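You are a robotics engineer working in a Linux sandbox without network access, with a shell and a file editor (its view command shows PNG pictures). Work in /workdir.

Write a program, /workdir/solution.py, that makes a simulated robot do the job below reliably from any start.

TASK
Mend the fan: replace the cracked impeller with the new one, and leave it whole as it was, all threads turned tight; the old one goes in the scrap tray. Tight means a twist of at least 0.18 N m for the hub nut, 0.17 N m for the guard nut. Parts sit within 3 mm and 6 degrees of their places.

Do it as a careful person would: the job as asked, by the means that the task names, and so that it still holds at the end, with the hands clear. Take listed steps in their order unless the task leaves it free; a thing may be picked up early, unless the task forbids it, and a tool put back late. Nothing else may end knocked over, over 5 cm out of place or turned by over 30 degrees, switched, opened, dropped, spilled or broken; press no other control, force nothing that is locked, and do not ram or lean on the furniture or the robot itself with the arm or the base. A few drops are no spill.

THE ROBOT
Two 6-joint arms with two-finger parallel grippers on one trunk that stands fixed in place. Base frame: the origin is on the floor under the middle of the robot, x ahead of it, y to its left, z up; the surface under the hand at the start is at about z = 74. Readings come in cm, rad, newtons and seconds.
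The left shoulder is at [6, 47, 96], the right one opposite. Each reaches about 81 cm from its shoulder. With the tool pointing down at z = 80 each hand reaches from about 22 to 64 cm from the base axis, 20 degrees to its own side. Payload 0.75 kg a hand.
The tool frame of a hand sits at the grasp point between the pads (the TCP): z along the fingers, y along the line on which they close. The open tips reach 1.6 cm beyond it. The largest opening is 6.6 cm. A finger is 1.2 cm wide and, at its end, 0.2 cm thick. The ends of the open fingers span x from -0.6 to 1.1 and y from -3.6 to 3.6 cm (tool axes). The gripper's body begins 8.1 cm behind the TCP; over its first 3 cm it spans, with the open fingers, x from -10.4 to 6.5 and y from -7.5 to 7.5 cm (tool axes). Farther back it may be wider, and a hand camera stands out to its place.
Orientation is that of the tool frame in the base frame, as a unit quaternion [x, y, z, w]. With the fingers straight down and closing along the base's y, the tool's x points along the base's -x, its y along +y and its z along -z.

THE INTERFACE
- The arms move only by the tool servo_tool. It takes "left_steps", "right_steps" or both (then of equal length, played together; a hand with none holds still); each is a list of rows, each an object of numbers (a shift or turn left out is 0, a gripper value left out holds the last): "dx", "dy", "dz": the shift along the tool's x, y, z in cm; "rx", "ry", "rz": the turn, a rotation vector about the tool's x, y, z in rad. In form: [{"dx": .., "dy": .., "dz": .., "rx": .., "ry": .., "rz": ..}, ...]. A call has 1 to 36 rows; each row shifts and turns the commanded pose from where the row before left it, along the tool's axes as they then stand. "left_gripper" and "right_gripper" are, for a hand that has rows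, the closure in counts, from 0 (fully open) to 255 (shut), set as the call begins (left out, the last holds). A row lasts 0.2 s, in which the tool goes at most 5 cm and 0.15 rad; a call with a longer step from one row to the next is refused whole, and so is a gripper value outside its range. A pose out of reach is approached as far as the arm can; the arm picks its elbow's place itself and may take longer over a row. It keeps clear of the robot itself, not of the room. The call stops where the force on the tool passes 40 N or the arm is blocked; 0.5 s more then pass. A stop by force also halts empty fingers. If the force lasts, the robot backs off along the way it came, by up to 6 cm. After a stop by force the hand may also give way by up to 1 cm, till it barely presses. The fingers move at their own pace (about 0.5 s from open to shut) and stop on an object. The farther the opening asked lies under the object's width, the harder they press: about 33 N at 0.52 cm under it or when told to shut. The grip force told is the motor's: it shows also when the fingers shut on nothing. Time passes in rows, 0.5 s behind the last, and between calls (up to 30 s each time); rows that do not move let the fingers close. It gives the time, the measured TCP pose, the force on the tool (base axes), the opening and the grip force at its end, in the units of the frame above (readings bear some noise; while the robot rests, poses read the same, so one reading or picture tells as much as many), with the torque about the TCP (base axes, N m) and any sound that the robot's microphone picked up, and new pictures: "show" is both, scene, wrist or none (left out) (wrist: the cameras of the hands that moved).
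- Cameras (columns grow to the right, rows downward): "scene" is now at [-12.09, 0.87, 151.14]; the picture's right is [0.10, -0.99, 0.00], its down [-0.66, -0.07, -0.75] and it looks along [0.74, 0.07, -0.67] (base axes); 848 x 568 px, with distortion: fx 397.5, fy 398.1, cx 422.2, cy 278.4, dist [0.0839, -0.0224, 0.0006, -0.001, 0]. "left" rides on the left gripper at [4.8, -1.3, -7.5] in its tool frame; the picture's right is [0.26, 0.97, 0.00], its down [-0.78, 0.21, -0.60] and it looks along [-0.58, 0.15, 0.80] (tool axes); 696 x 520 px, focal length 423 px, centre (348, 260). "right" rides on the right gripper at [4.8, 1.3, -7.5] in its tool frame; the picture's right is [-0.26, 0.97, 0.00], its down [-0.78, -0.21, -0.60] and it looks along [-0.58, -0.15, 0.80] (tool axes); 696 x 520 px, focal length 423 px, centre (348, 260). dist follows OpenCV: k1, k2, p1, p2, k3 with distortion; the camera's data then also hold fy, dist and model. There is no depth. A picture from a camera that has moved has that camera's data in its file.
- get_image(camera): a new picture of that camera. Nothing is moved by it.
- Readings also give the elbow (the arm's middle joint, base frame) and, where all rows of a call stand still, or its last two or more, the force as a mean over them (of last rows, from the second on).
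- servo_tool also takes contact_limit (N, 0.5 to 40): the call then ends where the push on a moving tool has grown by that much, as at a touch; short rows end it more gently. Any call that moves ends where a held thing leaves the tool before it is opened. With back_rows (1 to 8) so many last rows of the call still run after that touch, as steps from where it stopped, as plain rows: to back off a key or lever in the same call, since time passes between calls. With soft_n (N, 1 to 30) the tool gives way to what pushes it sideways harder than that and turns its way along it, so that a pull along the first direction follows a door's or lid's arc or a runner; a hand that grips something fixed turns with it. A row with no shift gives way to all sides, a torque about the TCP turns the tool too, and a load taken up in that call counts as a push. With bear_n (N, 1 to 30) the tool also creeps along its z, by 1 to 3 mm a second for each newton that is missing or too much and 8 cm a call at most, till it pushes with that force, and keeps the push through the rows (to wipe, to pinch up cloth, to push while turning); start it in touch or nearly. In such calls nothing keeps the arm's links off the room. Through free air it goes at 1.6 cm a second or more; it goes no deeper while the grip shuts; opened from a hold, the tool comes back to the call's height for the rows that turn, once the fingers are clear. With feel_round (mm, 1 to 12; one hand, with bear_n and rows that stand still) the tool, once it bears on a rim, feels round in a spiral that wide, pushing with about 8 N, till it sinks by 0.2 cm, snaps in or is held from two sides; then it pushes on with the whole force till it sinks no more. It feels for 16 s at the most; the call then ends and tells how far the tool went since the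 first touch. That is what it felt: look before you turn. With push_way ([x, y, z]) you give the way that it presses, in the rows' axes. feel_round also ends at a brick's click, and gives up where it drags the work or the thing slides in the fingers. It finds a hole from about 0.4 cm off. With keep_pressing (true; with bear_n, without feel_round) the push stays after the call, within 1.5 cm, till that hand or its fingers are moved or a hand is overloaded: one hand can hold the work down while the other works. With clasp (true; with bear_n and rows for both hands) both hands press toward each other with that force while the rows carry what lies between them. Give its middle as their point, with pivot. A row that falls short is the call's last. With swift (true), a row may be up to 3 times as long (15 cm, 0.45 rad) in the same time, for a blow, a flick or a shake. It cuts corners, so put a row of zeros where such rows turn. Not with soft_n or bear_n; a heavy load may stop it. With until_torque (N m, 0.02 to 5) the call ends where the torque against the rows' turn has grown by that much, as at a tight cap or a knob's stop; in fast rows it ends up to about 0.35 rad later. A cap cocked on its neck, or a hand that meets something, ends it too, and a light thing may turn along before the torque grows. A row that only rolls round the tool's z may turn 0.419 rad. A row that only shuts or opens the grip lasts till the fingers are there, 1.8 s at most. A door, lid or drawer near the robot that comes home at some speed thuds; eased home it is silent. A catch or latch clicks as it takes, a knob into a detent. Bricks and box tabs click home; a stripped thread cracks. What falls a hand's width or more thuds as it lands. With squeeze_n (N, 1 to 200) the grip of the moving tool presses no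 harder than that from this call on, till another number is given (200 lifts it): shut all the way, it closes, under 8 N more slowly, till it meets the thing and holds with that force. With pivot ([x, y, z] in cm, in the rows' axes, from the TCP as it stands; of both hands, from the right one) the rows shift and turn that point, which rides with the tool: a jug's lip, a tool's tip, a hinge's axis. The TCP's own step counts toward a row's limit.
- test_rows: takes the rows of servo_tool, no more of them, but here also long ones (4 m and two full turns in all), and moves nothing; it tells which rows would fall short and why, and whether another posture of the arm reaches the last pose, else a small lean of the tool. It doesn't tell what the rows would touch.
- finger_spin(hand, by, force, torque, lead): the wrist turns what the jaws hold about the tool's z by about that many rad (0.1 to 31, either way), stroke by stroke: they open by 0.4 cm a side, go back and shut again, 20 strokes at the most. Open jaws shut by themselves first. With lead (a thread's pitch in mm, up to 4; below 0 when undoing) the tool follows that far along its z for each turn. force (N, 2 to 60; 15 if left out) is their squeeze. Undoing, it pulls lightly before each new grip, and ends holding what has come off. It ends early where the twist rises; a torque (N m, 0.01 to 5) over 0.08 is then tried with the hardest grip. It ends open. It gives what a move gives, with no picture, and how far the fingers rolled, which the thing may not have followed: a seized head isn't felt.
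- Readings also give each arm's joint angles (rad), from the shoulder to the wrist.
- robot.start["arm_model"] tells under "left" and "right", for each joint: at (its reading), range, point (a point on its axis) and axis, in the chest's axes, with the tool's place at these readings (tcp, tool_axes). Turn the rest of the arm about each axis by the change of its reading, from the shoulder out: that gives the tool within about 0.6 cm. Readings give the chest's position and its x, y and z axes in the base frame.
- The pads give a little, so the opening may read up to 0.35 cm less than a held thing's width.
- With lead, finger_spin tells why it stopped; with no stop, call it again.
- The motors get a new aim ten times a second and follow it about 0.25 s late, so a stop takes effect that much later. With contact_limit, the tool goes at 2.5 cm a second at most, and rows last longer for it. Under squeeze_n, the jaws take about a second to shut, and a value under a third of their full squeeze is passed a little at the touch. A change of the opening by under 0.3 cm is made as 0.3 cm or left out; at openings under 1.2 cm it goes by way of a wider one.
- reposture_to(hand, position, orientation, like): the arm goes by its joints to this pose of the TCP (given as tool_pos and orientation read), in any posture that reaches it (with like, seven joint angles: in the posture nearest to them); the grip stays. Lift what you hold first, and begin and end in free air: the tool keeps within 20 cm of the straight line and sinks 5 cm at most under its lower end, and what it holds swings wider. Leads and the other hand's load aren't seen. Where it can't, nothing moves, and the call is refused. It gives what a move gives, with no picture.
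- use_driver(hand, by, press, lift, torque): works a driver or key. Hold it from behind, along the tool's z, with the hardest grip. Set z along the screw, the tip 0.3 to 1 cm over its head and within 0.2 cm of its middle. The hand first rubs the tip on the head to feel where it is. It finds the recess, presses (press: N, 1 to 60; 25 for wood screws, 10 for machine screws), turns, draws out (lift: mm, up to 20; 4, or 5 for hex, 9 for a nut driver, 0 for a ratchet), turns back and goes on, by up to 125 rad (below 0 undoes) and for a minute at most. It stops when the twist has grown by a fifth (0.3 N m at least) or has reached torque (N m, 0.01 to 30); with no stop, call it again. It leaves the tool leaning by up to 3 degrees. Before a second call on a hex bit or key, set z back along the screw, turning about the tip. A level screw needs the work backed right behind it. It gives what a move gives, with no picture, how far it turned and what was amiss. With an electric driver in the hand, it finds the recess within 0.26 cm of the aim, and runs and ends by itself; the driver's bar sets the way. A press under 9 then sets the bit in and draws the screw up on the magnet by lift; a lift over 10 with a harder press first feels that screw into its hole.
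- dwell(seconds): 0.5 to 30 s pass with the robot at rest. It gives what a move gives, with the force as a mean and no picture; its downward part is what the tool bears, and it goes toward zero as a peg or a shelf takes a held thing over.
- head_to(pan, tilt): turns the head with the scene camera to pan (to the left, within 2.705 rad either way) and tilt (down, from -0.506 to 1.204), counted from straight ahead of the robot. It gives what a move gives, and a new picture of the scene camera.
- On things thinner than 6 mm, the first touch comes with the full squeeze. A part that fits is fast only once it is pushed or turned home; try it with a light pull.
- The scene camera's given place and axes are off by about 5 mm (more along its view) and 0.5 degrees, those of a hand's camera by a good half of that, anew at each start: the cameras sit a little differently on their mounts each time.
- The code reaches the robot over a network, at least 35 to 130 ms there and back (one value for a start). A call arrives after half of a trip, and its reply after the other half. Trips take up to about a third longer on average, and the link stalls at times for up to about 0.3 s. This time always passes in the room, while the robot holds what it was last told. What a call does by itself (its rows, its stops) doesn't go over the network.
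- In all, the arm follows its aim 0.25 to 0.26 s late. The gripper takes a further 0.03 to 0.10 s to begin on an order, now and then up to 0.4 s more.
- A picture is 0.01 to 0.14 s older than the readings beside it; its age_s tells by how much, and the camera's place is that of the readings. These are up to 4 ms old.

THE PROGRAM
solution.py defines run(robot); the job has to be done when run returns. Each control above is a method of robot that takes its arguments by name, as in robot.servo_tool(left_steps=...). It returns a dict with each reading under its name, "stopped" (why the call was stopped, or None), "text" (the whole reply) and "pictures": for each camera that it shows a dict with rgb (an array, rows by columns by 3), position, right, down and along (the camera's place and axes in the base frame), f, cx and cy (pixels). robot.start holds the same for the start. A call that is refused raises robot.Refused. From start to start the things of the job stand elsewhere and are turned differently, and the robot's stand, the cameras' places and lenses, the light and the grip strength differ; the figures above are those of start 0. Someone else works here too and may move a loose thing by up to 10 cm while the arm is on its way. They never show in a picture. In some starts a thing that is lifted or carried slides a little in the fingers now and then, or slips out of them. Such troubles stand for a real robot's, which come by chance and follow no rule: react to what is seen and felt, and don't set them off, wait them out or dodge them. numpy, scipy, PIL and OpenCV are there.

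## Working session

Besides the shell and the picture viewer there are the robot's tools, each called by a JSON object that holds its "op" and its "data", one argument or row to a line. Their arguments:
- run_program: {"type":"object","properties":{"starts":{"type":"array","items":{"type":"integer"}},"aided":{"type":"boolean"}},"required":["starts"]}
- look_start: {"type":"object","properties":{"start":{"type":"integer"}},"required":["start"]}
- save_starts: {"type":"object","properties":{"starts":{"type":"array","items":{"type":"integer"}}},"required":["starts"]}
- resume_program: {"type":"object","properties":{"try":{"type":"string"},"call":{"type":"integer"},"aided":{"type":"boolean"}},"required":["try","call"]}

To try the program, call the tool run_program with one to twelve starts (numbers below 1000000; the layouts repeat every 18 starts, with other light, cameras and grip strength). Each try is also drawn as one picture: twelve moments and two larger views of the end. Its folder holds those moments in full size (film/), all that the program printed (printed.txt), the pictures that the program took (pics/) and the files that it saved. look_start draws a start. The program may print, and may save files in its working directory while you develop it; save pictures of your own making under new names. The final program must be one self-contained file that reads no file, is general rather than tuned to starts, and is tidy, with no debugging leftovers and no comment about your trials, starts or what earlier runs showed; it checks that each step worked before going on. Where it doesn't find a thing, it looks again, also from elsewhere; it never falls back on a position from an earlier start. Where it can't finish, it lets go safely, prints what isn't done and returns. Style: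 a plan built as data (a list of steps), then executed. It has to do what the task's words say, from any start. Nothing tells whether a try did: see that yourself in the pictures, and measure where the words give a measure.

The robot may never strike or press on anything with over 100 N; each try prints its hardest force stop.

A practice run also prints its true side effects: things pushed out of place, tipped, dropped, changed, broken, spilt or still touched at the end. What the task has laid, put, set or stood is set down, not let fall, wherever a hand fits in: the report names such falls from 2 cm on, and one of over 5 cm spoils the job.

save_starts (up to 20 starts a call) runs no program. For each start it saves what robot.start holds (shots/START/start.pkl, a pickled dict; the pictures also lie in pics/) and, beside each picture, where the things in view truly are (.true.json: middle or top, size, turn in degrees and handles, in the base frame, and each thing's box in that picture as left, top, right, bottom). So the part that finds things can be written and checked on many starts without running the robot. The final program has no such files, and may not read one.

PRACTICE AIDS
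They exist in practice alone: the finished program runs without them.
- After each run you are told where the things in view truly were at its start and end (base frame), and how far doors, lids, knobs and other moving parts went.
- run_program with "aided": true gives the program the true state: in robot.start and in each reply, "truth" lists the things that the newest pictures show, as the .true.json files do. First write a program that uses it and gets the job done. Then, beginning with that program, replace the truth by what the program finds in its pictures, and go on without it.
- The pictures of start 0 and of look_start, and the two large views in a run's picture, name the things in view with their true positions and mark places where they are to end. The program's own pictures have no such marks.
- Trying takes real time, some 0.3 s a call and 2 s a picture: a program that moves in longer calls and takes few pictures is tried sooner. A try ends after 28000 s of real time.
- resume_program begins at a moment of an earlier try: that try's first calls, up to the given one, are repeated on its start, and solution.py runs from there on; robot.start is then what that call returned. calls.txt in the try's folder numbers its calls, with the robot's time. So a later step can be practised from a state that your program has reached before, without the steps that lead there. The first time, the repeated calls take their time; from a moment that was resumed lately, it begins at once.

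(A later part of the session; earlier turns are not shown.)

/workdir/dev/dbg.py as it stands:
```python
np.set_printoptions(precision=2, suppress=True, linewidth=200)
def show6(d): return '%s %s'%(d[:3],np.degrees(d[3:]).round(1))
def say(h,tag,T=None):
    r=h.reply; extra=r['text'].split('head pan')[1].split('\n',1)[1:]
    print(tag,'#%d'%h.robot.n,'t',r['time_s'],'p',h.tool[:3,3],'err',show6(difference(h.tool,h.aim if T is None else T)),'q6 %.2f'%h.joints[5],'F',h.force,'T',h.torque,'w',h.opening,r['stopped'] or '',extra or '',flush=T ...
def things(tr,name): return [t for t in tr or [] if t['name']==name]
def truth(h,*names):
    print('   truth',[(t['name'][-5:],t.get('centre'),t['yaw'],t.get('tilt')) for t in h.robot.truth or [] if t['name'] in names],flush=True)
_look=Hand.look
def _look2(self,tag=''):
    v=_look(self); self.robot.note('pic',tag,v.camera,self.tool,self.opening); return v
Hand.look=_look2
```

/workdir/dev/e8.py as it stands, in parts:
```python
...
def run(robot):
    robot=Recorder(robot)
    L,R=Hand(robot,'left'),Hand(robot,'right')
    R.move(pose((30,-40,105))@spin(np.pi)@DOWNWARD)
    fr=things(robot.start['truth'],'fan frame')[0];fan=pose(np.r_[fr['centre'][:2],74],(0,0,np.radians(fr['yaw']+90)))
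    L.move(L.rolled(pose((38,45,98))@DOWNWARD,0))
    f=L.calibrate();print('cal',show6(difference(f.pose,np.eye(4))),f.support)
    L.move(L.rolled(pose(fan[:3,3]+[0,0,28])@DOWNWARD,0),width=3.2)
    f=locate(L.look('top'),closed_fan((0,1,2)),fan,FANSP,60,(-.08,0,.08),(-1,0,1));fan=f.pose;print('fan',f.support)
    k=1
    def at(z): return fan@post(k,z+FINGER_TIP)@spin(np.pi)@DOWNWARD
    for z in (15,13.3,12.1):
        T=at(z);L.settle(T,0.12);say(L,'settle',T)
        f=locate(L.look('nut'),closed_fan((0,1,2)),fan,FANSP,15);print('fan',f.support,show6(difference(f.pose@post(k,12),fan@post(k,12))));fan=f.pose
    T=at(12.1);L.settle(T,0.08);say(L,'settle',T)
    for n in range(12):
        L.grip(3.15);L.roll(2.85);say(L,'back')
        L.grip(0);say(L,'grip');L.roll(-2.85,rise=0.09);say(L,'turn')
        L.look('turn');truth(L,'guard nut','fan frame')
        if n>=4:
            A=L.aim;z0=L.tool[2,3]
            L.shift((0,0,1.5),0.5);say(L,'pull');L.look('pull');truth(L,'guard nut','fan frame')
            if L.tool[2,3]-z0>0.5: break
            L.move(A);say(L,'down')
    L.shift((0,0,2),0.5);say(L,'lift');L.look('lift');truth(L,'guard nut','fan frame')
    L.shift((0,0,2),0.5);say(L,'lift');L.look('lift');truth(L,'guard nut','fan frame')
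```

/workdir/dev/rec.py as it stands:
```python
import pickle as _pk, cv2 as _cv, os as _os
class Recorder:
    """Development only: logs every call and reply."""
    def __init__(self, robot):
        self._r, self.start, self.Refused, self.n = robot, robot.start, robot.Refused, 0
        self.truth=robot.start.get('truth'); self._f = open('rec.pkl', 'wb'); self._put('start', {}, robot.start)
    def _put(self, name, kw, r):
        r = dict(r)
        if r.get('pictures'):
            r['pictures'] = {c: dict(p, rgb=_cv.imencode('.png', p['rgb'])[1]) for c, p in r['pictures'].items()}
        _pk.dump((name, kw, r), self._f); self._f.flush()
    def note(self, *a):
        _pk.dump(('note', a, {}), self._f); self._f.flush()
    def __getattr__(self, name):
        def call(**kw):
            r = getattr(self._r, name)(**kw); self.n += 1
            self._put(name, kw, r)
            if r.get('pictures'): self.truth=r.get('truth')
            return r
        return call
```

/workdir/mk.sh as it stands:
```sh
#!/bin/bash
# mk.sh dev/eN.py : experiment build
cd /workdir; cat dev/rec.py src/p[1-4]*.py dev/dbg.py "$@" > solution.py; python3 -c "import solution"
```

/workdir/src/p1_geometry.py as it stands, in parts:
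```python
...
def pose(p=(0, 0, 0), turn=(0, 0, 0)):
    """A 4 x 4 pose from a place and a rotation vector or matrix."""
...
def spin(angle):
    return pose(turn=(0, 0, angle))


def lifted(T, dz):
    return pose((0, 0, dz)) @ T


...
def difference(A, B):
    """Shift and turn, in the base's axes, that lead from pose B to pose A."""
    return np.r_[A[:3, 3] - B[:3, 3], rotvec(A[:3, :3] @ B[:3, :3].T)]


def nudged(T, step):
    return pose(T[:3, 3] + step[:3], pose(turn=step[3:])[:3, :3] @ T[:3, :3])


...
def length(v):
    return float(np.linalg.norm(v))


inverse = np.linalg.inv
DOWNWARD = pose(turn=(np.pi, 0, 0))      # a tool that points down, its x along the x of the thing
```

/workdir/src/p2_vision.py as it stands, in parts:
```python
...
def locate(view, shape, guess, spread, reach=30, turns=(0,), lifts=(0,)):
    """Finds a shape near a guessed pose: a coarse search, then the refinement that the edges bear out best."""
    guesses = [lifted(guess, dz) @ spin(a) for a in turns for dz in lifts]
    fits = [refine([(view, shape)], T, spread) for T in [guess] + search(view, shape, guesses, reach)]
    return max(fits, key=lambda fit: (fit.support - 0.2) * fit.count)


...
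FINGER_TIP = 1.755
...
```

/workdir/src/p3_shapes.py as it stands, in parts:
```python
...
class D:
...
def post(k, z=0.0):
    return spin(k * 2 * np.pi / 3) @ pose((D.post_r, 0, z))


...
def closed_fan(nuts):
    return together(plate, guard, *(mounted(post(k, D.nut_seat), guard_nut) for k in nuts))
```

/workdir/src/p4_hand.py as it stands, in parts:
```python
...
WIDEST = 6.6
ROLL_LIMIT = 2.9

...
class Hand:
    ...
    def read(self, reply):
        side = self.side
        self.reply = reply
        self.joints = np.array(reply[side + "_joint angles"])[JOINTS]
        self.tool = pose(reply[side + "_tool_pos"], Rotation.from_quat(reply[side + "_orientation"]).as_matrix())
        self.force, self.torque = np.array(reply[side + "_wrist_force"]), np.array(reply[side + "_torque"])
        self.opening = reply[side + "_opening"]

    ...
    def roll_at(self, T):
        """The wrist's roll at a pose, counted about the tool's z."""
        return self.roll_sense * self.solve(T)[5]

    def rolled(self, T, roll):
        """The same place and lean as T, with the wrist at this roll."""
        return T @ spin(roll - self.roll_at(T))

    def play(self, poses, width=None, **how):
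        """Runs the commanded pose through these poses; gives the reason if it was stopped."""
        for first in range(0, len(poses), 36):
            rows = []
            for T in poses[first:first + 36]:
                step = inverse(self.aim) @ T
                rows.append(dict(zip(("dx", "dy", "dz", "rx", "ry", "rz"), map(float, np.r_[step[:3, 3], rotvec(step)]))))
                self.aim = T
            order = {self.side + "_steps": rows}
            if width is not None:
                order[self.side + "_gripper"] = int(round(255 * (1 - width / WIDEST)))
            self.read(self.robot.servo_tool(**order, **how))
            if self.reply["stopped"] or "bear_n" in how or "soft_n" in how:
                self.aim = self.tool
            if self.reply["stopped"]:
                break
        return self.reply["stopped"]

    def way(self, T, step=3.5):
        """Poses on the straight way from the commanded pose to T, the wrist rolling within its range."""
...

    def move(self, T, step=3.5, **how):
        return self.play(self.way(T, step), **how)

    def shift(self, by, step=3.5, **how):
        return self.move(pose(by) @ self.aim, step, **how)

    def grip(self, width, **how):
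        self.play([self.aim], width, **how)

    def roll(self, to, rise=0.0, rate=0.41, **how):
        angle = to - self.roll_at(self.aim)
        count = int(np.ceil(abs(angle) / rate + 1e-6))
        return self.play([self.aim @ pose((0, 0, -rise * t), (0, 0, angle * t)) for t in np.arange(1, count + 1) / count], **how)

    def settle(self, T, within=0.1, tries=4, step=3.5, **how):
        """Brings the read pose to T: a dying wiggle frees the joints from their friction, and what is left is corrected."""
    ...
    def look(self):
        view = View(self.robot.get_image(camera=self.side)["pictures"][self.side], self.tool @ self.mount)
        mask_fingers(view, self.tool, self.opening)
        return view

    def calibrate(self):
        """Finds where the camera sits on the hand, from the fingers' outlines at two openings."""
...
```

View /workdir/v/a.png

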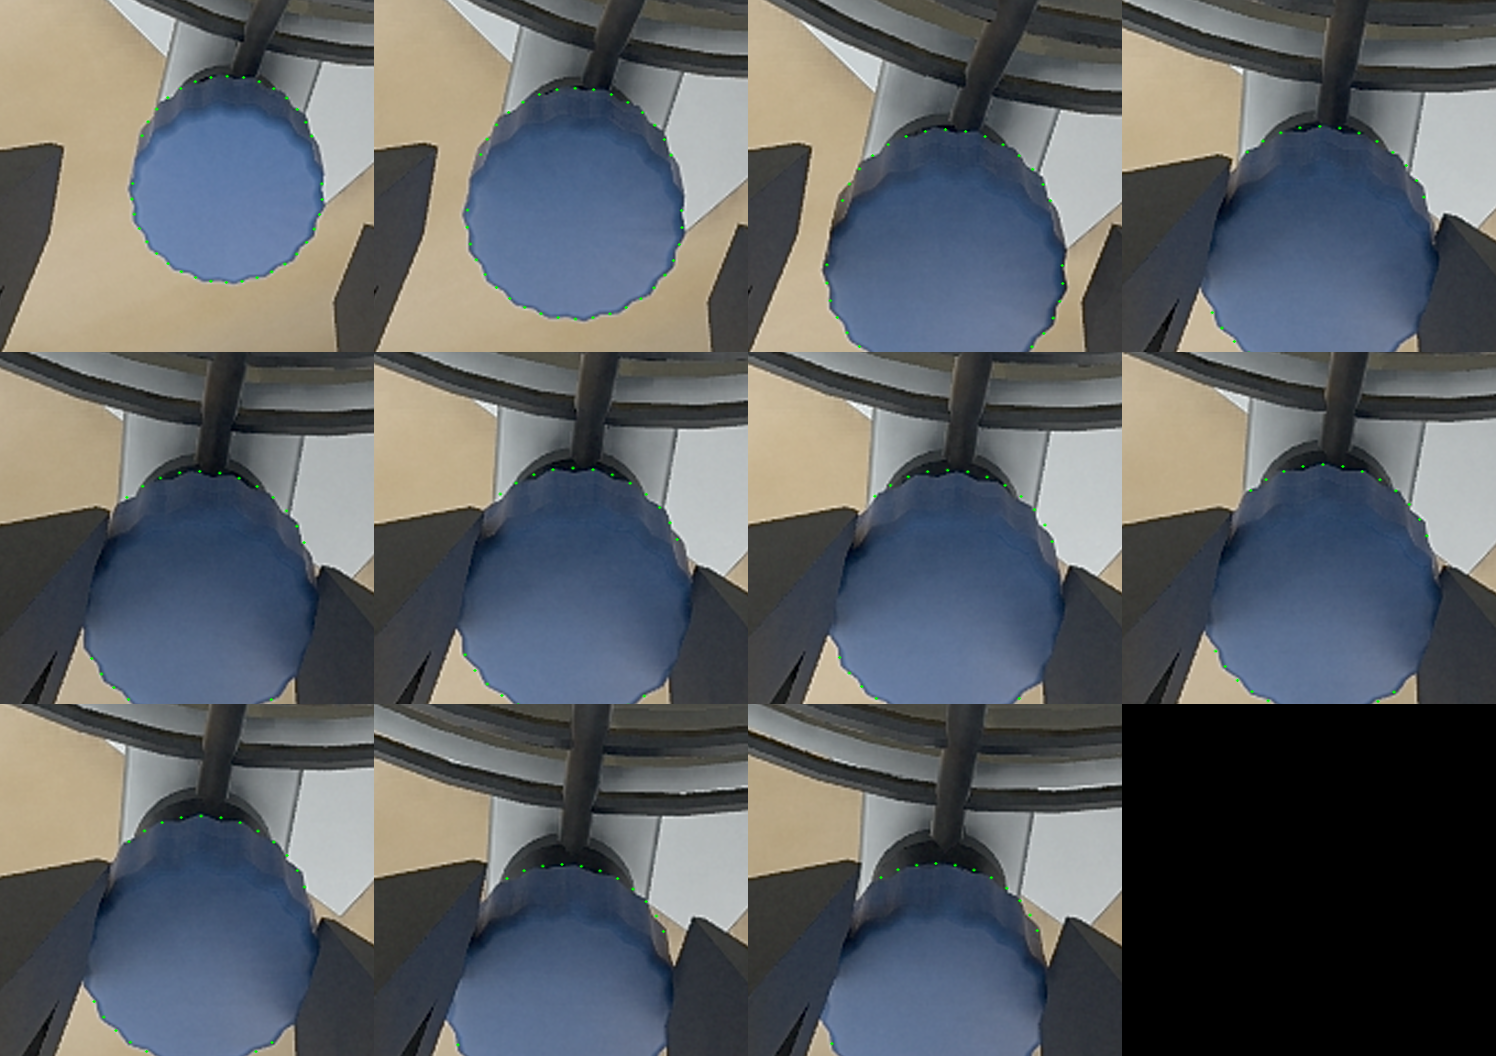

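```bash
cd /workdir && python3 - <<'E'
s=open('src/p4_hand.py').read()
s=s.replace('''    def move(self, T, step=3.5, **how):
        return self.play(self.way(T, step), **how)

    def shift(self, by, step=3.5, **how):
        return self.move(pose(by) @ self.aim, step, **how)
''','''    def move(self, T, step=3.5, **how):
        return self.play(self.way(nudged(T, self.lag), step), **how)

    def shift(self, by, step=3.5, **how):
        return self.play(self.way(pose(by) @ self.aim, step), **how)
''')
s=s.replace('''    def play(self, poses''','''    def within_roll(self, T):
        """T, turned about the tool's z if it lies near the end of the wrist's range."""
        return self.rolled(T, np.clip(self.roll_at(T), -ROLL_LIMIT, ROLL_LIMIT))

    def play(self, poses''')
s=s.replace("ROLL_LIMIT = 2.9","ROLL_LIMIT = 2.88")
open('src/p4_hand.py','w').write(s)
E
cat >> dev/dbg.py <<'E'
import pickle, os, glob
def checkpoint(robot,state):
    pickle.dump(state,open('state_%d.pkl'%robot.n,'wb'))
def hand_state(h): return {k:v for k,v in h.__dict__.items() if k not in('robot','reply')}
E
cat > dev/e9.py <<'E'
FANSP=(1,1,1,.06,.06,.1)
try: print('can read', os.path.exists('/workdir/runs/009_start1/rec.pkl'), os.getcwd())
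except Exception as e: print(e)
def run(robot):
    robot=Recorder(robot)
    L,R=Hand(robot,'left'),Hand(robot,'right')
    R.move(pose((30,-40,105))@spin(np.pi)@DOWNWARD)
    fr=things(robot.start['truth'],'fan frame')[0];fan=pose(np.r_[fr['centre'][:2],74],(0,0,np.radians(fr['yaw']+90)))
    L.move(L.rolled(pose((38,45,98))@DOWNWARD,0))
    f=L.calibrate();print('cal',show6(difference(f.pose,np.eye(4))),f.support)
    L.move(L.rolled(pose(fan[:3,3]+[0,0,28])@DOWNWARD,0),width=3.2)
    on=[0,1,2]
    f=locate(L.look('top'),closed_fan(on),fan,FANSP,60,(-.08,0,.08),(-1,0,1));fan=f.pose;print('fan',f.support)
    def put(xy,below):
        L.shift((0,0,97-L.aim[2,3]))
        lean=pose(turn=fan[:3,:3])
        T=L.rolled(pose(np.r_[xy,97])@lean@DOWNWARD,L.roll_at(L.aim)*0.9);L.move(T)
        L.move(lifted(T,74+below+2.5-97));say(L,'over');L.look('over')
        L.shift((0,0,-4.5),0.25,contact_limit=4);say(L,'touch');L.look('touch')
        L.grip(min(6.6,L.opening+1.2));L.shift((0,0,3),1);L.look('put');truth(L,'guard nut','fan guard')
        L.shift((0,0,97-L.aim[2,3]))
    for k,pull,spot in ((1,0.25,(49,42)),(2,0.35,(55,42)),(0,0.5,(60,38))):
        def at(z): return L.within_roll(fan@post(k,z+FINGER_TIP)@DOWNWARD)
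        L.move(at(19),width=4.5)
        for z,tol in ((15,0.3),(13.3,0.15)):
            T=at(z);L.settle(T,tol,width=3.2 if z<14 else 4.5);say(L,'settle',T)
            f=locate(L.look('nut'),closed_fan(on),fan,FANSP,15);print('fan',f.support,show6(difference(f.pose@post(k,12),fan@post(k,12))));fan=f.pose
        nut=fan@post(k,D.nut_seat);seat=nut
        def grasp():
            top=(inverse(seat)@nut)[2,3]+D.nut_top
            return L.rolled(pose(nut[:3,3],seat[:3,:3])@pose((0,0,max(1.5-top+D.nut_top,D.nut_top-0.95)+FINGER_TIP))@DOWNWARD,L.roll_at(L.aim))
        T=grasp();L.settle(T,0.12);say(L,'settle',T)
        for n in range(11):
            L.roll(ROLL_LIMIT,rise=grasp()[2,3]-L.tool[2,3])
            f=locate(L.look('open'),guard_nut,nut,(.3,.3,.3,.001,.001,.001),15);nut=f.pose
            T=grasp();e=difference(L.tool,T);print('  nut %.2f'%f.support,(inverse(seat)@nut)[:3,3],'off',e[:3])
            if length(e[:2])>0.13 or abs(e[2])>0.2: L.settle(T,0.1);say(L,'resettle',T)
            L.grip(0);z0=L.tool[2,3];p=pull*(n>=4);L.roll(-ROLL_LIMIT,rise=0.09+p);say(L,'turn%d dz %.2f'%(n,L.tool[2,3]-z0))
            nut=lifted(nut,0.09)
            if n>=4:
                L.look('turn');truth(L,'guard nut','fan frame')
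                if L.tool[2,3]-z0>0.09+0.7*p:
                    st=L.shift((0,0,1.5),0.15,contact_limit=4);say(L,'pull')
                    if not st: break
            L.grip(3.15)
        on.remove(k)
        L.shift((0,0,1.5),0.5);L.look('lift');truth(L,'guard nut','fan frame')
        put(spot,FINGER_TIP+1.2)
    def at(z): return L.rolled(fan@pose((0,0,z+FINGER_TIP))@DOWNWARD,0)
    for z,tol in ((20,0.5),(15.5,0.2)):
        T=at(z);L.settle(T,tol,width=5.2)
        f=locate(L.look('knob'),closed_fan(on),fan,FANSP,24);print('fan',f.support,show6(difference(f.pose@post(k,12),fan@post(k,12))));fan=f.pose
    T=at(13.4);L.settle(T,0.1);L.grip(0);say(L,'knob',T);L.look('held')
    L.shift((0,0,3),0.2,contact_limit=8);say(L,'lift');L.look('held');truth(L,'fan guard','fan frame')
    put((35,54),FINGER_TIP+3.3)
    checkpoint(robot,dict(L=hand_state(L),fan=fan))
    L.grip(6.6)
    for z,yaw in ((28,0),(28,2),(28,-2),(19,-2),(19,0),(19,2),(15,2),(15,0),(15,-2)):
        L.move(L.rolled(fan@pose((0,0,z))@DOWNWARD,yaw)@pose((0,0,0)));L.grip(6.6);L.look('frame')
    for k in range(3):
        L.move(L.within_roll(fan@post(k,18)@DOWNWARD));L.grip(6.6);L.look('post')
        L.move(L.within_roll(fan@post(k,15)@DOWNWARD));L.grip(6.6);L.look('post')
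        L.shift((0,0,3))
E
./mk.sh dev/e9.py
```

```text
can read True /workdir
```

{"op": "run_program", "data": {
  "starts": [1],
  "aided": true
}}

```text
start 1: the program ran to its end; ended at 791 s after 415 calls; force stops 1, the hardest at 46 N; side effects: none; picture: runs/010_start1/film.png
truly, at the start (base frame, cm): fan frame middle [41.7, 22.0, 79.7], turned -71.0 degrees; new impeller middle [52.4, 58.6, 76.0], turned 141.0 degrees; fan guard middle [42.7, 22.3, 86.3], turned -71.0 degrees; hub nut middle [41.7, 22.0, 85.0], turned -71.0 degrees; guard nut middle [51.1, 25.1, 85.7], turned -71.0 degrees; guard nut middle [34.3, 28.5, 85.7], turned -71.0 degrees; guard nut middle [39.7, 12.3, 85.7], turned -71.0 degrees; cracked impeller middle [41.7, 22.0, 81.8], turned -71.0 degrees; fan scrap top [37.0, -15.7, 74.4], turned -89.0 degrees; scrap tray middle [37.0, -15.7, 75.7], turned -89.0 degrees; leaflet middle [73.5, 12.2, 87.3], turned -105.0 degrees
truly, at the end (base frame, cm): fan frame middle [57.1, 22.5, 79.7], turned 77.0 degrees; new impeller middle [52.4, 58.6, 76.0], turned 141.0 degrees; fan guard middle [56.1, 22.8, 86.3], turned 76.0 degrees; hub nut middle [57.1, 22.5, 85.0], turned 77.0 degrees; guard nut middle [47.5, 24.8, 85.7], turned 89.0 degrees; guard nut middle [26.9, -2.5, 75.1], turned 71.0 degrees; cracked impeller middle [57.1, 22.5, 81.8], turned 77.0 degrees; fan scrap top [37.0, -15.8, 74.4], turned -89.0 degrees; scrap tray middle [37.0, -15.8, 75.7], turned -89.0 degrees; leaflet middle [75.8, 11.8, 87.3], turned -103.0 degrees
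[-0.19  0.13 -0.55] [ 0.7  0.6 -0.8] q6 2.87 F [ 0.5 -0.2  0. ] T [ 0.03 -0.02 -0.06] w 0.0  
   truth [('frame', [43.4, 16.7, 79.7], -87.0, 0), ('d nut', [53.3, 17.2, 85.7], -75.0, 0), ('d nut', [38.0, 25.0, 86.3], -167.0, 0), ('d nut', [38.9, 7.9, 85.7], -74.0, 0)]
  nut 0.12 [-0.32  0.08  0.43] off [-0.05 -0.25  0.16]
resettle #328 t 668.0 p [51.61 23.55 87.79] err [-0.08  0.03 -0.14] [-0.1  0.2 -0.1] q6 -2.88 F [-0.7  0.2  0.3] T [0.   0.   0.01] w 3.2  
turn10 dz 0.21 #330 t 672.6 p [51.66 23.6  88.03] err [-0.12  0.02 -0.34] [ 0.6  0.3 -0.8] q6 2.87 F [ 0.1 -0.5 -1.3] T [ 0.02  0.04 -0.03] w 0.0  
   truth [('frame', [43.4, 16.7, 79.7], -87.0, 0), ('d nut', [53.3, 17.2, 85.7], -75.0, 0), ('d nut', [38.0, 25.0, 86.3], -167.0, 0), ('d nut', [38.9, 7.9, 85.7], -74.0, 0)]
   truth [('frame', [43.4, 16.7, 79.7], -87.0, 0), ('d nut', [53.3, 17.2, 85.7], -75.0, 0), ('d nut', [38.0, 25.0, 86.3], -167.0, 0), ('d nut', [38.9, 7.9, 85.7], -74.0, 0)]
over #337 t 679.5 p [60.33 38.01 80.4 ] err [ 0.14 -0.01  0.95] [-0.1 -0.6  0.2] q6 2.58 F [ 0.1 -0.9  1.2] T [0.06 0.01 0.01] w 3.2  
touch #339 t 683.8 p [60.35 38.   75.75] err [ 0.16 -0.02  0.8 ] [-0.1 -0.4  0.3] q6 2.58 F [-1.6 -0.3  1.8] T [0.03 0.06 0.02] w 3.2  
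   truth [('guard', [44.5, 16.8, 86.3], -87.0, 0), ('d nut', [53.3, 17.2, 85.7], -75.0, 0), ('d nut', [38.0, 25.0, 86.3], -167.0, 0), ('d nut', [38.9, 7.9, 85.7], -74.0, 0)]
fan 0.35202856831122137 [ 0.54 -0.06 -0.47] [-1.5  0.3 -0.1]
fan 0.31619169885202575 [ 0.6  -1.06 -0.42] [-2.2  0.3 -0.2]
knob #353 t 710.2 p [43.21 20.38 89.28] err [-0.41  0.43  1.1 ] [ 0.4  0.3 -0.6] q6 -0.01 F [-1.3  0.2 -0.7] T [ 0.01 -0.06  0.04] w 0.0  ['stops so far: 1, the hardest at 46 N']
lift #355 t 713.9 p [43.01 20.48 91.31] err [-0.16  0.05 -0.97] [ 0.4  0.9 -0.1] q6 -0.01 F [ 0.1  0.4 -1.3] T [-0.01 -0.04 -0.01] w 0.0  ['stops so far: 1, the hardest at 46 N']
   truth [('frame', [43.4, 16.7, 79.7], -87.0, 0), ('guard', [44.5, 16.8, 86.3], -87.0, 0)]
over #359 t 719.1 p [35.6  53.16 80.72] err [ 0.17 -0.26  0.24] [-1.  -0.8  0.4] q6 -0.11 F [1.6 0.4 0.9] T [-0.03  0.03  0.02] w 0.0  ['stops so far: 1, the hardest at 46 N']
touch #361 t 723.4 p [35.72 53.03 75.97] err [ 0.29 -0.39 -0.01] [-1.  -0.8  0.2] q6 -0.18 F [0.5 0.5 1.7] T [0.   0.04 0.02] w 0.0  ['stops so far: 1, the hardest at 46 N']
   truth [('guard', [44.5, 16.8, 86.3], -87.0, 0), ('d nut', [53.3, 17.2, 85.7], -75.0, 0), ('d nut', [38.0, 25.0, 86.3], -167.0, 0), ('d nut', [38.9, 7.9, 85.7], -74.0, 0)]
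```

```bash
cd /workdir && grep -v truth runs/010_start1/printed.txt | cut -c1-200 | head -90
```

```text
can read True /workdir/runs/010_start1
cal [-0.19 -0.15 -0.4 ] [-0.1  0.1  0.3] 0.9947514957287346
fan 0.8952880178261065
settle #10 t 14.5 p [34.72 28.46 90.35] err [-0.02 -0.09 -0.07] [ 0.3  0.3 -0.2] q6 -0.16 F [ 0.7 -0.9 -0.7] T [-0.03 -0.05  0.01] w 4.52  
fan 0.841364961356151 [-0.36 -0.29  0.12] [-0.1 -0.2 -0.4]
settle #13 t 20.7 p [34.46 28.28 88.8 ] err [ 0.07 -0.01 -0.04] [-0.2 -0.1  0. ] q6 -0.16 F [-0.5 -0.7 -0.6] T [0.02 0.08 0.03] w 3.24  
fan 0.7763541396991437 [-0.02 -0.04 -0.  ] [-0.3 -0.   0.2]
settle #15 t 23.9 p [34.43 28.3  87.72] err [0.03 0.03 0.08] [0.1 0.1 0.1] q6 -0.15 F [0.9 0.  0. ] T [-0.01  0.06  0.  ] w 3.24  
  nut 0.83 [0.24 0.05 0.01] off [ 0.38 -0.17  0.07]
resettle #18 t 29.1 p [34.24 28.33 87.68] err [ 0.05 -0.07  0.04] [-0.3 -0.1  0.1] q6 -2.88 F [ 0.2  0.8 -1. ] T [-0.01 -0.01  0.  ] w 3.24  
turn0 dz 0.07 #20 t 33.6 p [34.26 28.38 87.74] err [ 0.04  0.03 -0.02] [ 0.3  0.1 -0.8] q6 2.87 F [-0.5  0.3  0.2] T [ 0.14 -0.17 -0.07] w 2.26  
  nut 0.80 [0.23 0.08 0.08] off [ 0.17 -0.11  0.14]
resettle #26 t 47.3 p [34.2  28.29 87.68] err [ 0.02 -0.08  0.04] [-0.2 -0.   0.1] q6 -2.88 F [-1.   1.1  1. ] T [ 0.01  0.02 -0.02] w 3.2  
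turn1 dz 0.08 #28 t 51.8 p [34.24 28.34 87.76] err [-0.01 -0.    0.12] [ 0.1  0.2 -1.2] q6 2.86 F [-1.6  1.1  3. ] T [ 0.14 -0.11 -0.09] w 2.3  
  nut 0.89 [0.25 0.09 0.18] off [ 0.18 -0.08  0.12]
resettle #33 t 62.5 p [34.1  28.45 87.61] err [-0.05  0.08 -0.03] [-0.   0.1 -0. ] q6 -2.88 F [-0.7 -0.2  0. ] T [-0.03  0.01  0.04] w 3.2  
turn2 dz 0.12 #35 t 67.1 p [34.1  28.51 87.73] err [0.01 0.05 0.07] [ 0.2  0.3 -1. ] q6 2.86 F [-0.7  0.3  2. ] T [ 0.08 -0.04 -0.05] w 2.3  
  nut 0.84 [0.27 0.05 0.29] off [ 0.02 -0.    0.08]
turn3 dz 0.08 #40 t 76.4 p [34.17 28.4  87.8 ] err [ 0.08 -0.06  0.14] [ 0.  -0.  -1.2] q6 2.86 F [ 0.2 -0.8  1.8] T [ 0.19  0.05 -0.06] w 2.3  
  nut 0.82 [0.26 0.07 0.38] off [-0.06  0.06  0.07]
turn4 dz 0.08 #45 t 85.7 p [34.11 28.55 87.9 ] err [ 0.02  0.09 -0.03] [ 0.1  0.2 -1. ] q6 2.86 F [ 0.3 -0.1  2.3] T [ 0.2  -0.17 -0.06] w 2.3  
  nut 0.82 [0.28 0.07 0.46] off [0.01 0.1  0.12]
turn5 dz 0.12 #51 t 95.2 p [34.14 28.49 88.03] err [ 0.06  0.03 -0.15] [ 0.1  0.2 -1. ] q6 2.86 F [ 1.6 -1.  -0.7] T [ 0.15 -0.27 -0.06] w 2.3  
  nut 0.83 [0.31 0.07 0.52] off [-0.09  0.09  0.17]
turn6 dz 0.09 #57 t 104.5 p [34.08 28.57 88.12] err [ 0.    0.11 -0.28] [ 0.3  0.5 -0.8] q6 2.86 F [ 0.8 -0.6 -1.1] T [-0.01 -0.04 -0.04] w 2.3  
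  nut 0.76 [0.35 0.08 0.62] off [0.04 0.01 0.21]
resettle #63 t 115.3 p [34.06 28.36 87.94] err [-0.03 -0.09 -0.02] [-0.1  0.1 -0.2] q6 -2.88 F [ 0.7 -0.6 -1.5] T [ 0.02 -0.03 -0.02] w 3.12  
turn7 dz 0.05 #65 t 119.9 p [34.1  28.5  87.98] err [ 0.03  0.1  -0.19] [ 0.   0.2 -0.6] q6 2.86 F [ 1.  -1.3  0.6] T [ 0.02 -0.04 -0.03] w 2.34  
  nut 0.81 [0.35 0.12 0.61] off [0.   0.07 0.06]
turn8 dz 0.23 #71 t 129.6 p [34.13 28.49 88.24] err [ 0.07  0.09 -0.34] [ 0.2  0.3 -0.9] q6 2.86 F [ 0.3 -0.7 -0.9] T [ 0.02 -0.04 -0.08] w 2.3  
  nut 0.80 [0.37 0.11 0.61] off [ 0.05 -0.01  0.32]
resettle #79 t 146.8 p [33.91 28.6  88.03] err [-0.14  0.16  0.08] [0.2 0.2 0.2] q6 -2.88 F [-0.7  0.5 -0.4] T [0.03 0.   0.03] w 3.12  
turn9 dz 0.18 #81 t 151.6 p [33.92 28.44 88.19] err [-0.08 -0.08 -0.2 ] [ 0.1  0.5 -0.7] q6 2.87 F [0.6 0.5 0.1] T [-0.05  0.03 -0.02] w 2.34  
  nut 0.83 [0.32 0.02 0.65] off [-0.08 -0.01  0.22]
resettle #87 t 162.3 p [34.16 28.45 87.95] err [ 0.02 -0.02 -0.04] [ 0.1 -0.   0.2] q6 -2.88 F [0.3 0.4 0.5] T [0.   0.   0.01] w 3.12  
turn10 dz 0.06 #89 t 166.9 p [34.13 28.49 88.05] err [-0.03 -0.09 -0.33] [-0.1  0.3 -1.2] q6 2.85 F [ 0.2 -1.1  0.4] T [-0.02 -0.02 -0.04] w 2.3  
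over #96 t 174.3 p [49.18 42.06 80.03] err [ 0.18 -0.07  0.48] [-0.3 -0.2  0.2] q6 2.59 F [ 0.3 -0.1  0.2] T [0.02 0.06 0.01] w 3.12  
touch #98 t 178.8 p [49.18 42.   75.58] err [0. 0. 0.] [0. 0. 0.] q6 2.59 F [0.2 0.9 3.9] T [ 0.09 -0.06  0.  ] w 3.12 stopped in row 18 (left hand): the force on the tool changed by as much as was as
settle #106 t 191.7 p [39.26 11.73 90.43] err [-0.01 -0.11 -0.18] [-0.   0.  -0.1] q6 2.16 F [-0.8  0.6 -0.3] T [-0.01 -0.06 -0.01] w 4.6  
fan 0.7674050123690385 [ 0.35  0.38 -0.13] [-0.2 -0.   0.2]
settle #108 t 194.9 p [39.53 12.24 88.86] err [-0.12  0.01  0.09] [-0.  -0.1  0. ] q6 2.15 F [-1.6  1.8 -0.9] T [-0.04 -0.03 -0.04] w 3.24  
fan 0.7673534213635496 [-0.06  0.02  0.03] [ 0.1  0.  -0.1]
settle #110 t 198.1 p [39.64 12.25 87.64] err [ 0.03 -0.    0.04] [ 0.   0.1 -0.2] q6 2.15 F [-0.8  0.3 -0.2] T [0.01 0.   0.01] w 3.24  
  nut 0.74 [ 0.14 -0.1   0.07] off [0.27 0.09 0.03]
resettle #114 t 207.4 p [39.54 12.18 87.65] err [0.06 0.04 0.05] [0.1 0.  0.3] q6 -2.88 F [-0.6  1.3  0. ] T [-0.06 -0.03  0.03] w 3.24  
turn0 dz 0.12 #116 t 211.9 p [39.56 12.03 87.75] err [-0.14  0.18 -0.23] [ 0.9 -0.  -2.1] q6 2.85 F [1.  0.2 1.1] T [-0.02 -0.04 -0.55] w 2.26  
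  nut 0.78 [ 0.15 -0.08  0.06] off [ 0.06 -0.23  0.17]
resettle #123 t 228.7 p [39.48 12.17 87.7 ] err [-0.02  0.04  0.1 ] [-0.   0.3  0.3] q6 -2.88 F [ 0.1  0.6 -0.2] T [0.01 0.03 0.  ] w 3.2  
turn1 dz 0.08 #125 t 233.3 p [39.59 12.02 87.78] err [-0.12  0.1  -0.14] [ 0.7 -0.1 -2.1] q6 2.85 F [1.8 0.5 1.4] T [-0.04  0.   -0.59] w 2.26  
  nut 0.76 [ 0.16 -0.12  0.06] off [ 0.1  -0.12  0.18]
resettle #129 t 241.0 p [39.48 12.13 87.55] err [ 0.02  0.   -0.05] [-0.  -0.1  0. ] q6 -2.88 F [-0.5  0.3 -1. ] T [-0.02 -0.06 -0.02] w 3.2  
turn2 dz 0.27 #131 t 245.5 p [39.6  11.94 87.82] err [-0.08  0.06  0.  ] [ 0.7 -0.2 -2. ] q6 2.85 F [ 2.8 -0.8  2.9] T [ 0.07  0.   -0.42] w 2.26  
  nut 0.75 [ 0.17 -0.12  0.05] off [ 0.06 -0.17  0.15]
resettle #136 t 256.2 p [39.39 12.05 87.62] err [-0.07 -0.07  0.02] [-0.  -0.1 -0.1] q6 -2.88 F [-0.7  0.2 -0.1] T [-0.03 -0.02  0.02] w 3.16  
turn3 dz 0.37 #138 t 261.5 p [38.95 10.83 88.  ] err [0. 0. 0.] [0. 0. 0.] q6 2.87 F [ 0.8 -0.6 -0.2] T [0.   0.02 0.02] w 0.0 stopped in row 15 (left hand): the held thing left the tool; the commande
  nut 0.20 [0.48 0.14 0.2 ] off [-1.74 -1.29  0.21]
resettle #145 t 278.2 p [40.03 12.18 87.54] err [ 0.39  0.43 -0.06] [ 0.2 -0.1  0.5] q6 -2.88 F [ 0.8 -0.4  4.7] T [0.13 0.01 0.03] w 3.2  
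turn4 dz 0.08 #147 t 282.8 p [39.52 12.17 87.55] err [-0.27  0.03 -0.18] [ 0.4  0.1 -1.3] q6 2.86 F [-0.5 -0.5  0.8] T [ 0.01 -0.04 -0.04] w 0.0  
  nut 0.12 [0.32 0.04 0.29] off [0.23 0.4  0.32]
resettle #155 t 299.5 p [39.53 11.99 87.54] err [-0.05  0.06 -0.06] [ 0.1 -0.1  0.1] q6 -2.88 F [-1.   0.2  0.5] T [0.03 0.   0.  ] w 3.2  
turn5 dz 0.17 #157 t 304.1 p [39.44 12.13 87.71] err [-0.07  0.18 -0.3 ] [ 0.6  0.3 -0.8] q6 2.87 F [-0.4  0.9 -0.5] T [-0.02 -0.03 -0.03] w 0.0  
  nut 0.12 [0.37 0.09 0.4 ] off [-0.02  0.38  0.25]
resettle #165 t 320.8 p [39.56 11.77 87.82] err [-0.05 -0.1   0.12] [ 0.   0.1 -0.2] q6 -2.88 F [ 0.2 -0.3  0.1] T [ 0.    0.08 -0.01] w 3.2  
turn6 dz 0.02 #167 t 325.4 p [39.48 11.8  87.83] err [-0.22  0.02 -0.56] [ 0.5  0.4 -1.1] q6 2.86 F [ 0.9 -0.3 -0.7] T [-0.01  0.02 -0.01] w 0.0  
  nut 0.17 [0.26 0.22 0.4 ] off [0.77 0.86 0.49]
resettle #175 t 342.1 p [40.56 12.69 88.15] err [0.8  0.74 0.45] [ 0.2 -0.6  0.8] q6 -2.88 F [-1.9 18.7 19. ] T [ 0.43 -0.08  0.08] w 3.12  
turn7 dz -0.47 #177 t 346.7 p [37.63  9.8  86.98] err [0.07 0.19 0.1 ] [ 0.2 -0.  -0.7] q6 2.87 F [-1.   1.4  0.1] T [ 0.04 -0.02 -0.04] w 0.0  
  nut 0.18 [ 0.41 -0.06  0.54] off [-1.99 -2.12 -0.29]
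resettle #184 t 360.7 p [39.39 11.92 87.83] err [-0.07  0.05 -0.01] [0.  0.1 0.3] q6 -2.87 F [-0.9  1.1 -1. ] T [-0.01 -0.03 -0.01] w 3.2  
turn8 dz 0.08 #186 t 365.8 p [39.33 11.97 87.93] err [-0.22  0.13 -0.53] [ 0.6  0.4 -0.7] q6 2.87 F [ 1.  -1.4 -0.2] T [ 0.01  0.04 -0.03] w 0.0  
  nut 0.09 [ 0.64 -0.16  0.66] off [0.07 0.28 0.12]
resettle #192 t 376.5 p [39.33 11.69 87.99] err [0.02 0.03 0.03] [ 0.1 -0.2 -0.2] q6 -2.88 F [ 0.  -0.4  0.6] T [0.05 0.   0.02] w 3.2  
turn9 dz 0.08 #194 t 381.3 p [39.17 11.88 88.09] err [-0.04  0.3  -0.26] [ 0.6  0.3 -0.9] q6 2.86 F [-0.9  0.3 -0.7] T [-0.01 -0.05 -0.03] w 0.0  
  nut 0.10 [0.88 0.03 0.79] off [-0.29  0.44  0.09]
resettle #202 t 398.1 p [39.42 11.46 87.84] err [-0.01  0.07 -0.25] [ 0.3 -0.1 -0.1] q6 -2.88 F [ 0.2 -0.5 -0.6] T [-0.05 -0.03  0.02] w 3.2  
turn10 dz 0.09 #204 t 402.7 p [39.25 11.53 87.98] err [-0.22  0.17 -0.37] [ 0.7  0.5 -0.7] q6 2.87 F [-0.4 -0.4 -0.7] T [ 0.    0.   -0.04] w 0.0  
over #211 t 410.7 p [55.19 41.73 79.97] err [ 0.13 -0.17  0.44] [-0.8 -0.4  0.3] q6 2.58 F [-0.1 -0.6  0.4] T [0.   0.05 0.02] w 3.2  
touch #213 t 415.3 p [55.19 41.73 75.62] err [0. 0. 0.] [0. 0. 0.] q6 2.58 F [-0.3 -0.5  1.7] T [0.05 0.02 0.04] w 3.2 stopped in row 18 (left hand): the force on the tool changed by as much as was as
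settle #221 t 431.6 p [51.31 24.84 90.84] err [0.02 0.08 0.14] [ 0.1 -0.1  0.1] q6 -2.39 F [-2.   1.2  0.3] T [ 0.05 -0.06  0.03] w 4.41  
fan 0.2579603117919178 [ 0.81 -0.35 -0.46] [-1.8 -0.2  0.1]
settle #224 t 437.9 p [52.05 24.44 88.54] err [-0.06 -0.07  0.01] [0.1 0.3 0. ] q6 -2.40 F [-2.  -0.5 -0.6] T [ 0.03 -0.05  0.05] w 3.2  
fan 0.29883181486395666 [-0.08 -0.92  0.47] [ 0.9 -0.9 -1.1]
settle #228 t 447.2 p [52.04 23.51 87.71] err [ 0.01 -0.02 -0.1 ] [-0.1 -0.1 -0. ] q6 -2.41 F [0.  0.6 0.7] T [ 0.01 -0.02  0.03] w 3.2  
  nut 0.17 [ 0.47  0.11 -0.08] off [-0.45 -0.25 -0.1 ]
resettle #232 t 454.3 p [52.43 23.74 87.74] err [-0.02 -0.02 -0.08] [0.  0.1 0.1] q6 -2.88 F [ 0.5 -0.5  0.5] T [ 0.    0.02 -0.01] w 3.2  
turn0 dz -0.02 #234 t 458.9 p [52.39 23.74 87.72] err [-0.11 -0.02 -0.16] [ 0.3 -0.  -1.1] q6 2.87 F [-0.6 -0.1  0. ] T [-0.02 -0.02  0.  ] w 0.0  
  nut 0.10 [ 0.48  0.3  -0.04] off [ 0.01 -0.17 -0.06]
resettle #241 t 475.6 p [52.47 24.01 87.81] err [ 0.06  0.06 -0.01] [-0.  -0.2  0.2] q6 -2.88 F [ 0.5 -1.1 -0.6] T [-0.01 -0.01  0.01] w 3.2  
turn1 dz 0.11 #243 t 480.1 p [52.41 24.08 87.93] err [-0.11  0.18 -0.36] [ 0.8  0.3 -1.1] q6 2.87 F [ 1.1 -0.8 -0.7] T [-0.01  0.04 -0.01] w 0.0  
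  nut 0.12 [-0.1  -0.08  0.08] off [0.51 0.68 0.11]
```

```bash
cd /workdir && grep truth runs/010_start1/printed.txt | cut -c1-200 | head -12; ls runs/010_start1
```

```text
   truth [('frame', [41.6, 22.0, 79.7], -71.0, 0), ('d nut', [51.0, 25.2, 85.7], -71.0, 0), ('d nut', [34.2, 28.6, 86.1], -5.0, 0), ('d nut', [39.7, 12.3, 85.7], -71.0, 0)]
   truth [('frame', [41.6, 22.0, 79.7], -72.0, 0), ('d nut', [51.0, 25.2, 85.7], -72.0, 0), ('d nut', [34.2, 28.6, 86.2], -36.0, 0), ('d nut', [39.7, 12.3, 85.7], -72.0, 0)]
   truth [('frame', [41.6, 22.0, 79.7], -72.0, 0), ('d nut', [51.0, 25.2, 85.7], -71.0, 0), ('d nut', [34.2, 28.6, 86.3], -66.0, 0), ('d nut', [39.6, 12.3, 85.7], -71.0, 0)]
   truth [('frame', [41.6, 22.0, 79.7], -71.0, 0), ('d nut', [51.0, 25.2, 85.7], -71.0, 0), ('d nut', [34.2, 28.6, 86.4], -97.0, 0), ('d nut', [39.6, 12.3, 85.7], -71.0, 0)]
   truth [('frame', [41.6, 22.0, 79.7], -71.0, 0), ('d nut', [51.0, 25.2, 85.7], -71.0, 0), ('d nut', [34.2, 28.6, 86.5], -128.0, 0), ('d nut', [39.6, 12.3, 85.7], -71.0, 0)]
   truth [('frame', [41.6, 22.0, 79.7], -71.0, 0), ('d nut', [51.0, 25.2, 85.7], -71.0, 0), ('d nut', [34.1, 28.4, 86.5], -159.0, 0), ('d nut', [39.6, 12.3, 85.7], -71.0, 0)]
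   truth [('frame', [41.6, 22.0, 79.7], -71.0, 0), ('d nut', [51.0, 25.2, 85.7], -71.0, 0), ('d nut', [34.2, 28.6, 86.4], -149.0, 0), ('d nut', [39.6, 12.3, 85.7], -71.0, 0)]
   truth [('frame', [41.6, 22.0, 79.7], -71.0, 0), ('d nut', [51.0, 25.2, 85.7], -71.0, 0), ('d nut', [34.2, 28.6, 86.3], -149.0, 0), ('d nut', [39.6, 12.3, 85.7], -71.0, 0)]
   truth [('guard', [42.6, 22.4, 86.3], -71.0, 0), ('d nut', [51.0, 25.2, 85.7], -71.0, 0), ('d nut', [34.2, 28.6, 86.3], -149.0, 0), ('d nut', [39.6, 12.3, 85.7], -71.0, 0)]
   truth [('frame', [42.5, 21.2, 79.7], -65.0, 0), ('d nut', [51.4, 25.4, 85.7], -64.0, 0), ('d nut', [34.4, 26.8, 86.3], -144.0, 0), ('d nut', [41.6, 11.3, 85.7], -53.0, 0)]
   truth [('frame', [46.6, 17.9, 79.7], -96.0, 0), ('d nut', [56.4, 16.9, 85.7], -94.0, 0), ('d nut', [42.5, 26.9, 86.3], -175.0, 0), ('d nut', [40.8, 9.9, 85.7], -84.0, 0)]
   truth [('frame', [46.6, 17.9, 79.7], -96.0, 0), ('d nut', [56.4, 16.9, 85.7], -94.0, 0), ('d nut', [42.5, 26.9, 86.3], -175.0, 0), ('d nut', [40.8, 9.9, 85.7], -86.0, 0)]
calls.txt
film
film.png
pics
printed.txt
rec.pkl
solution.py
state_366.pkl
```

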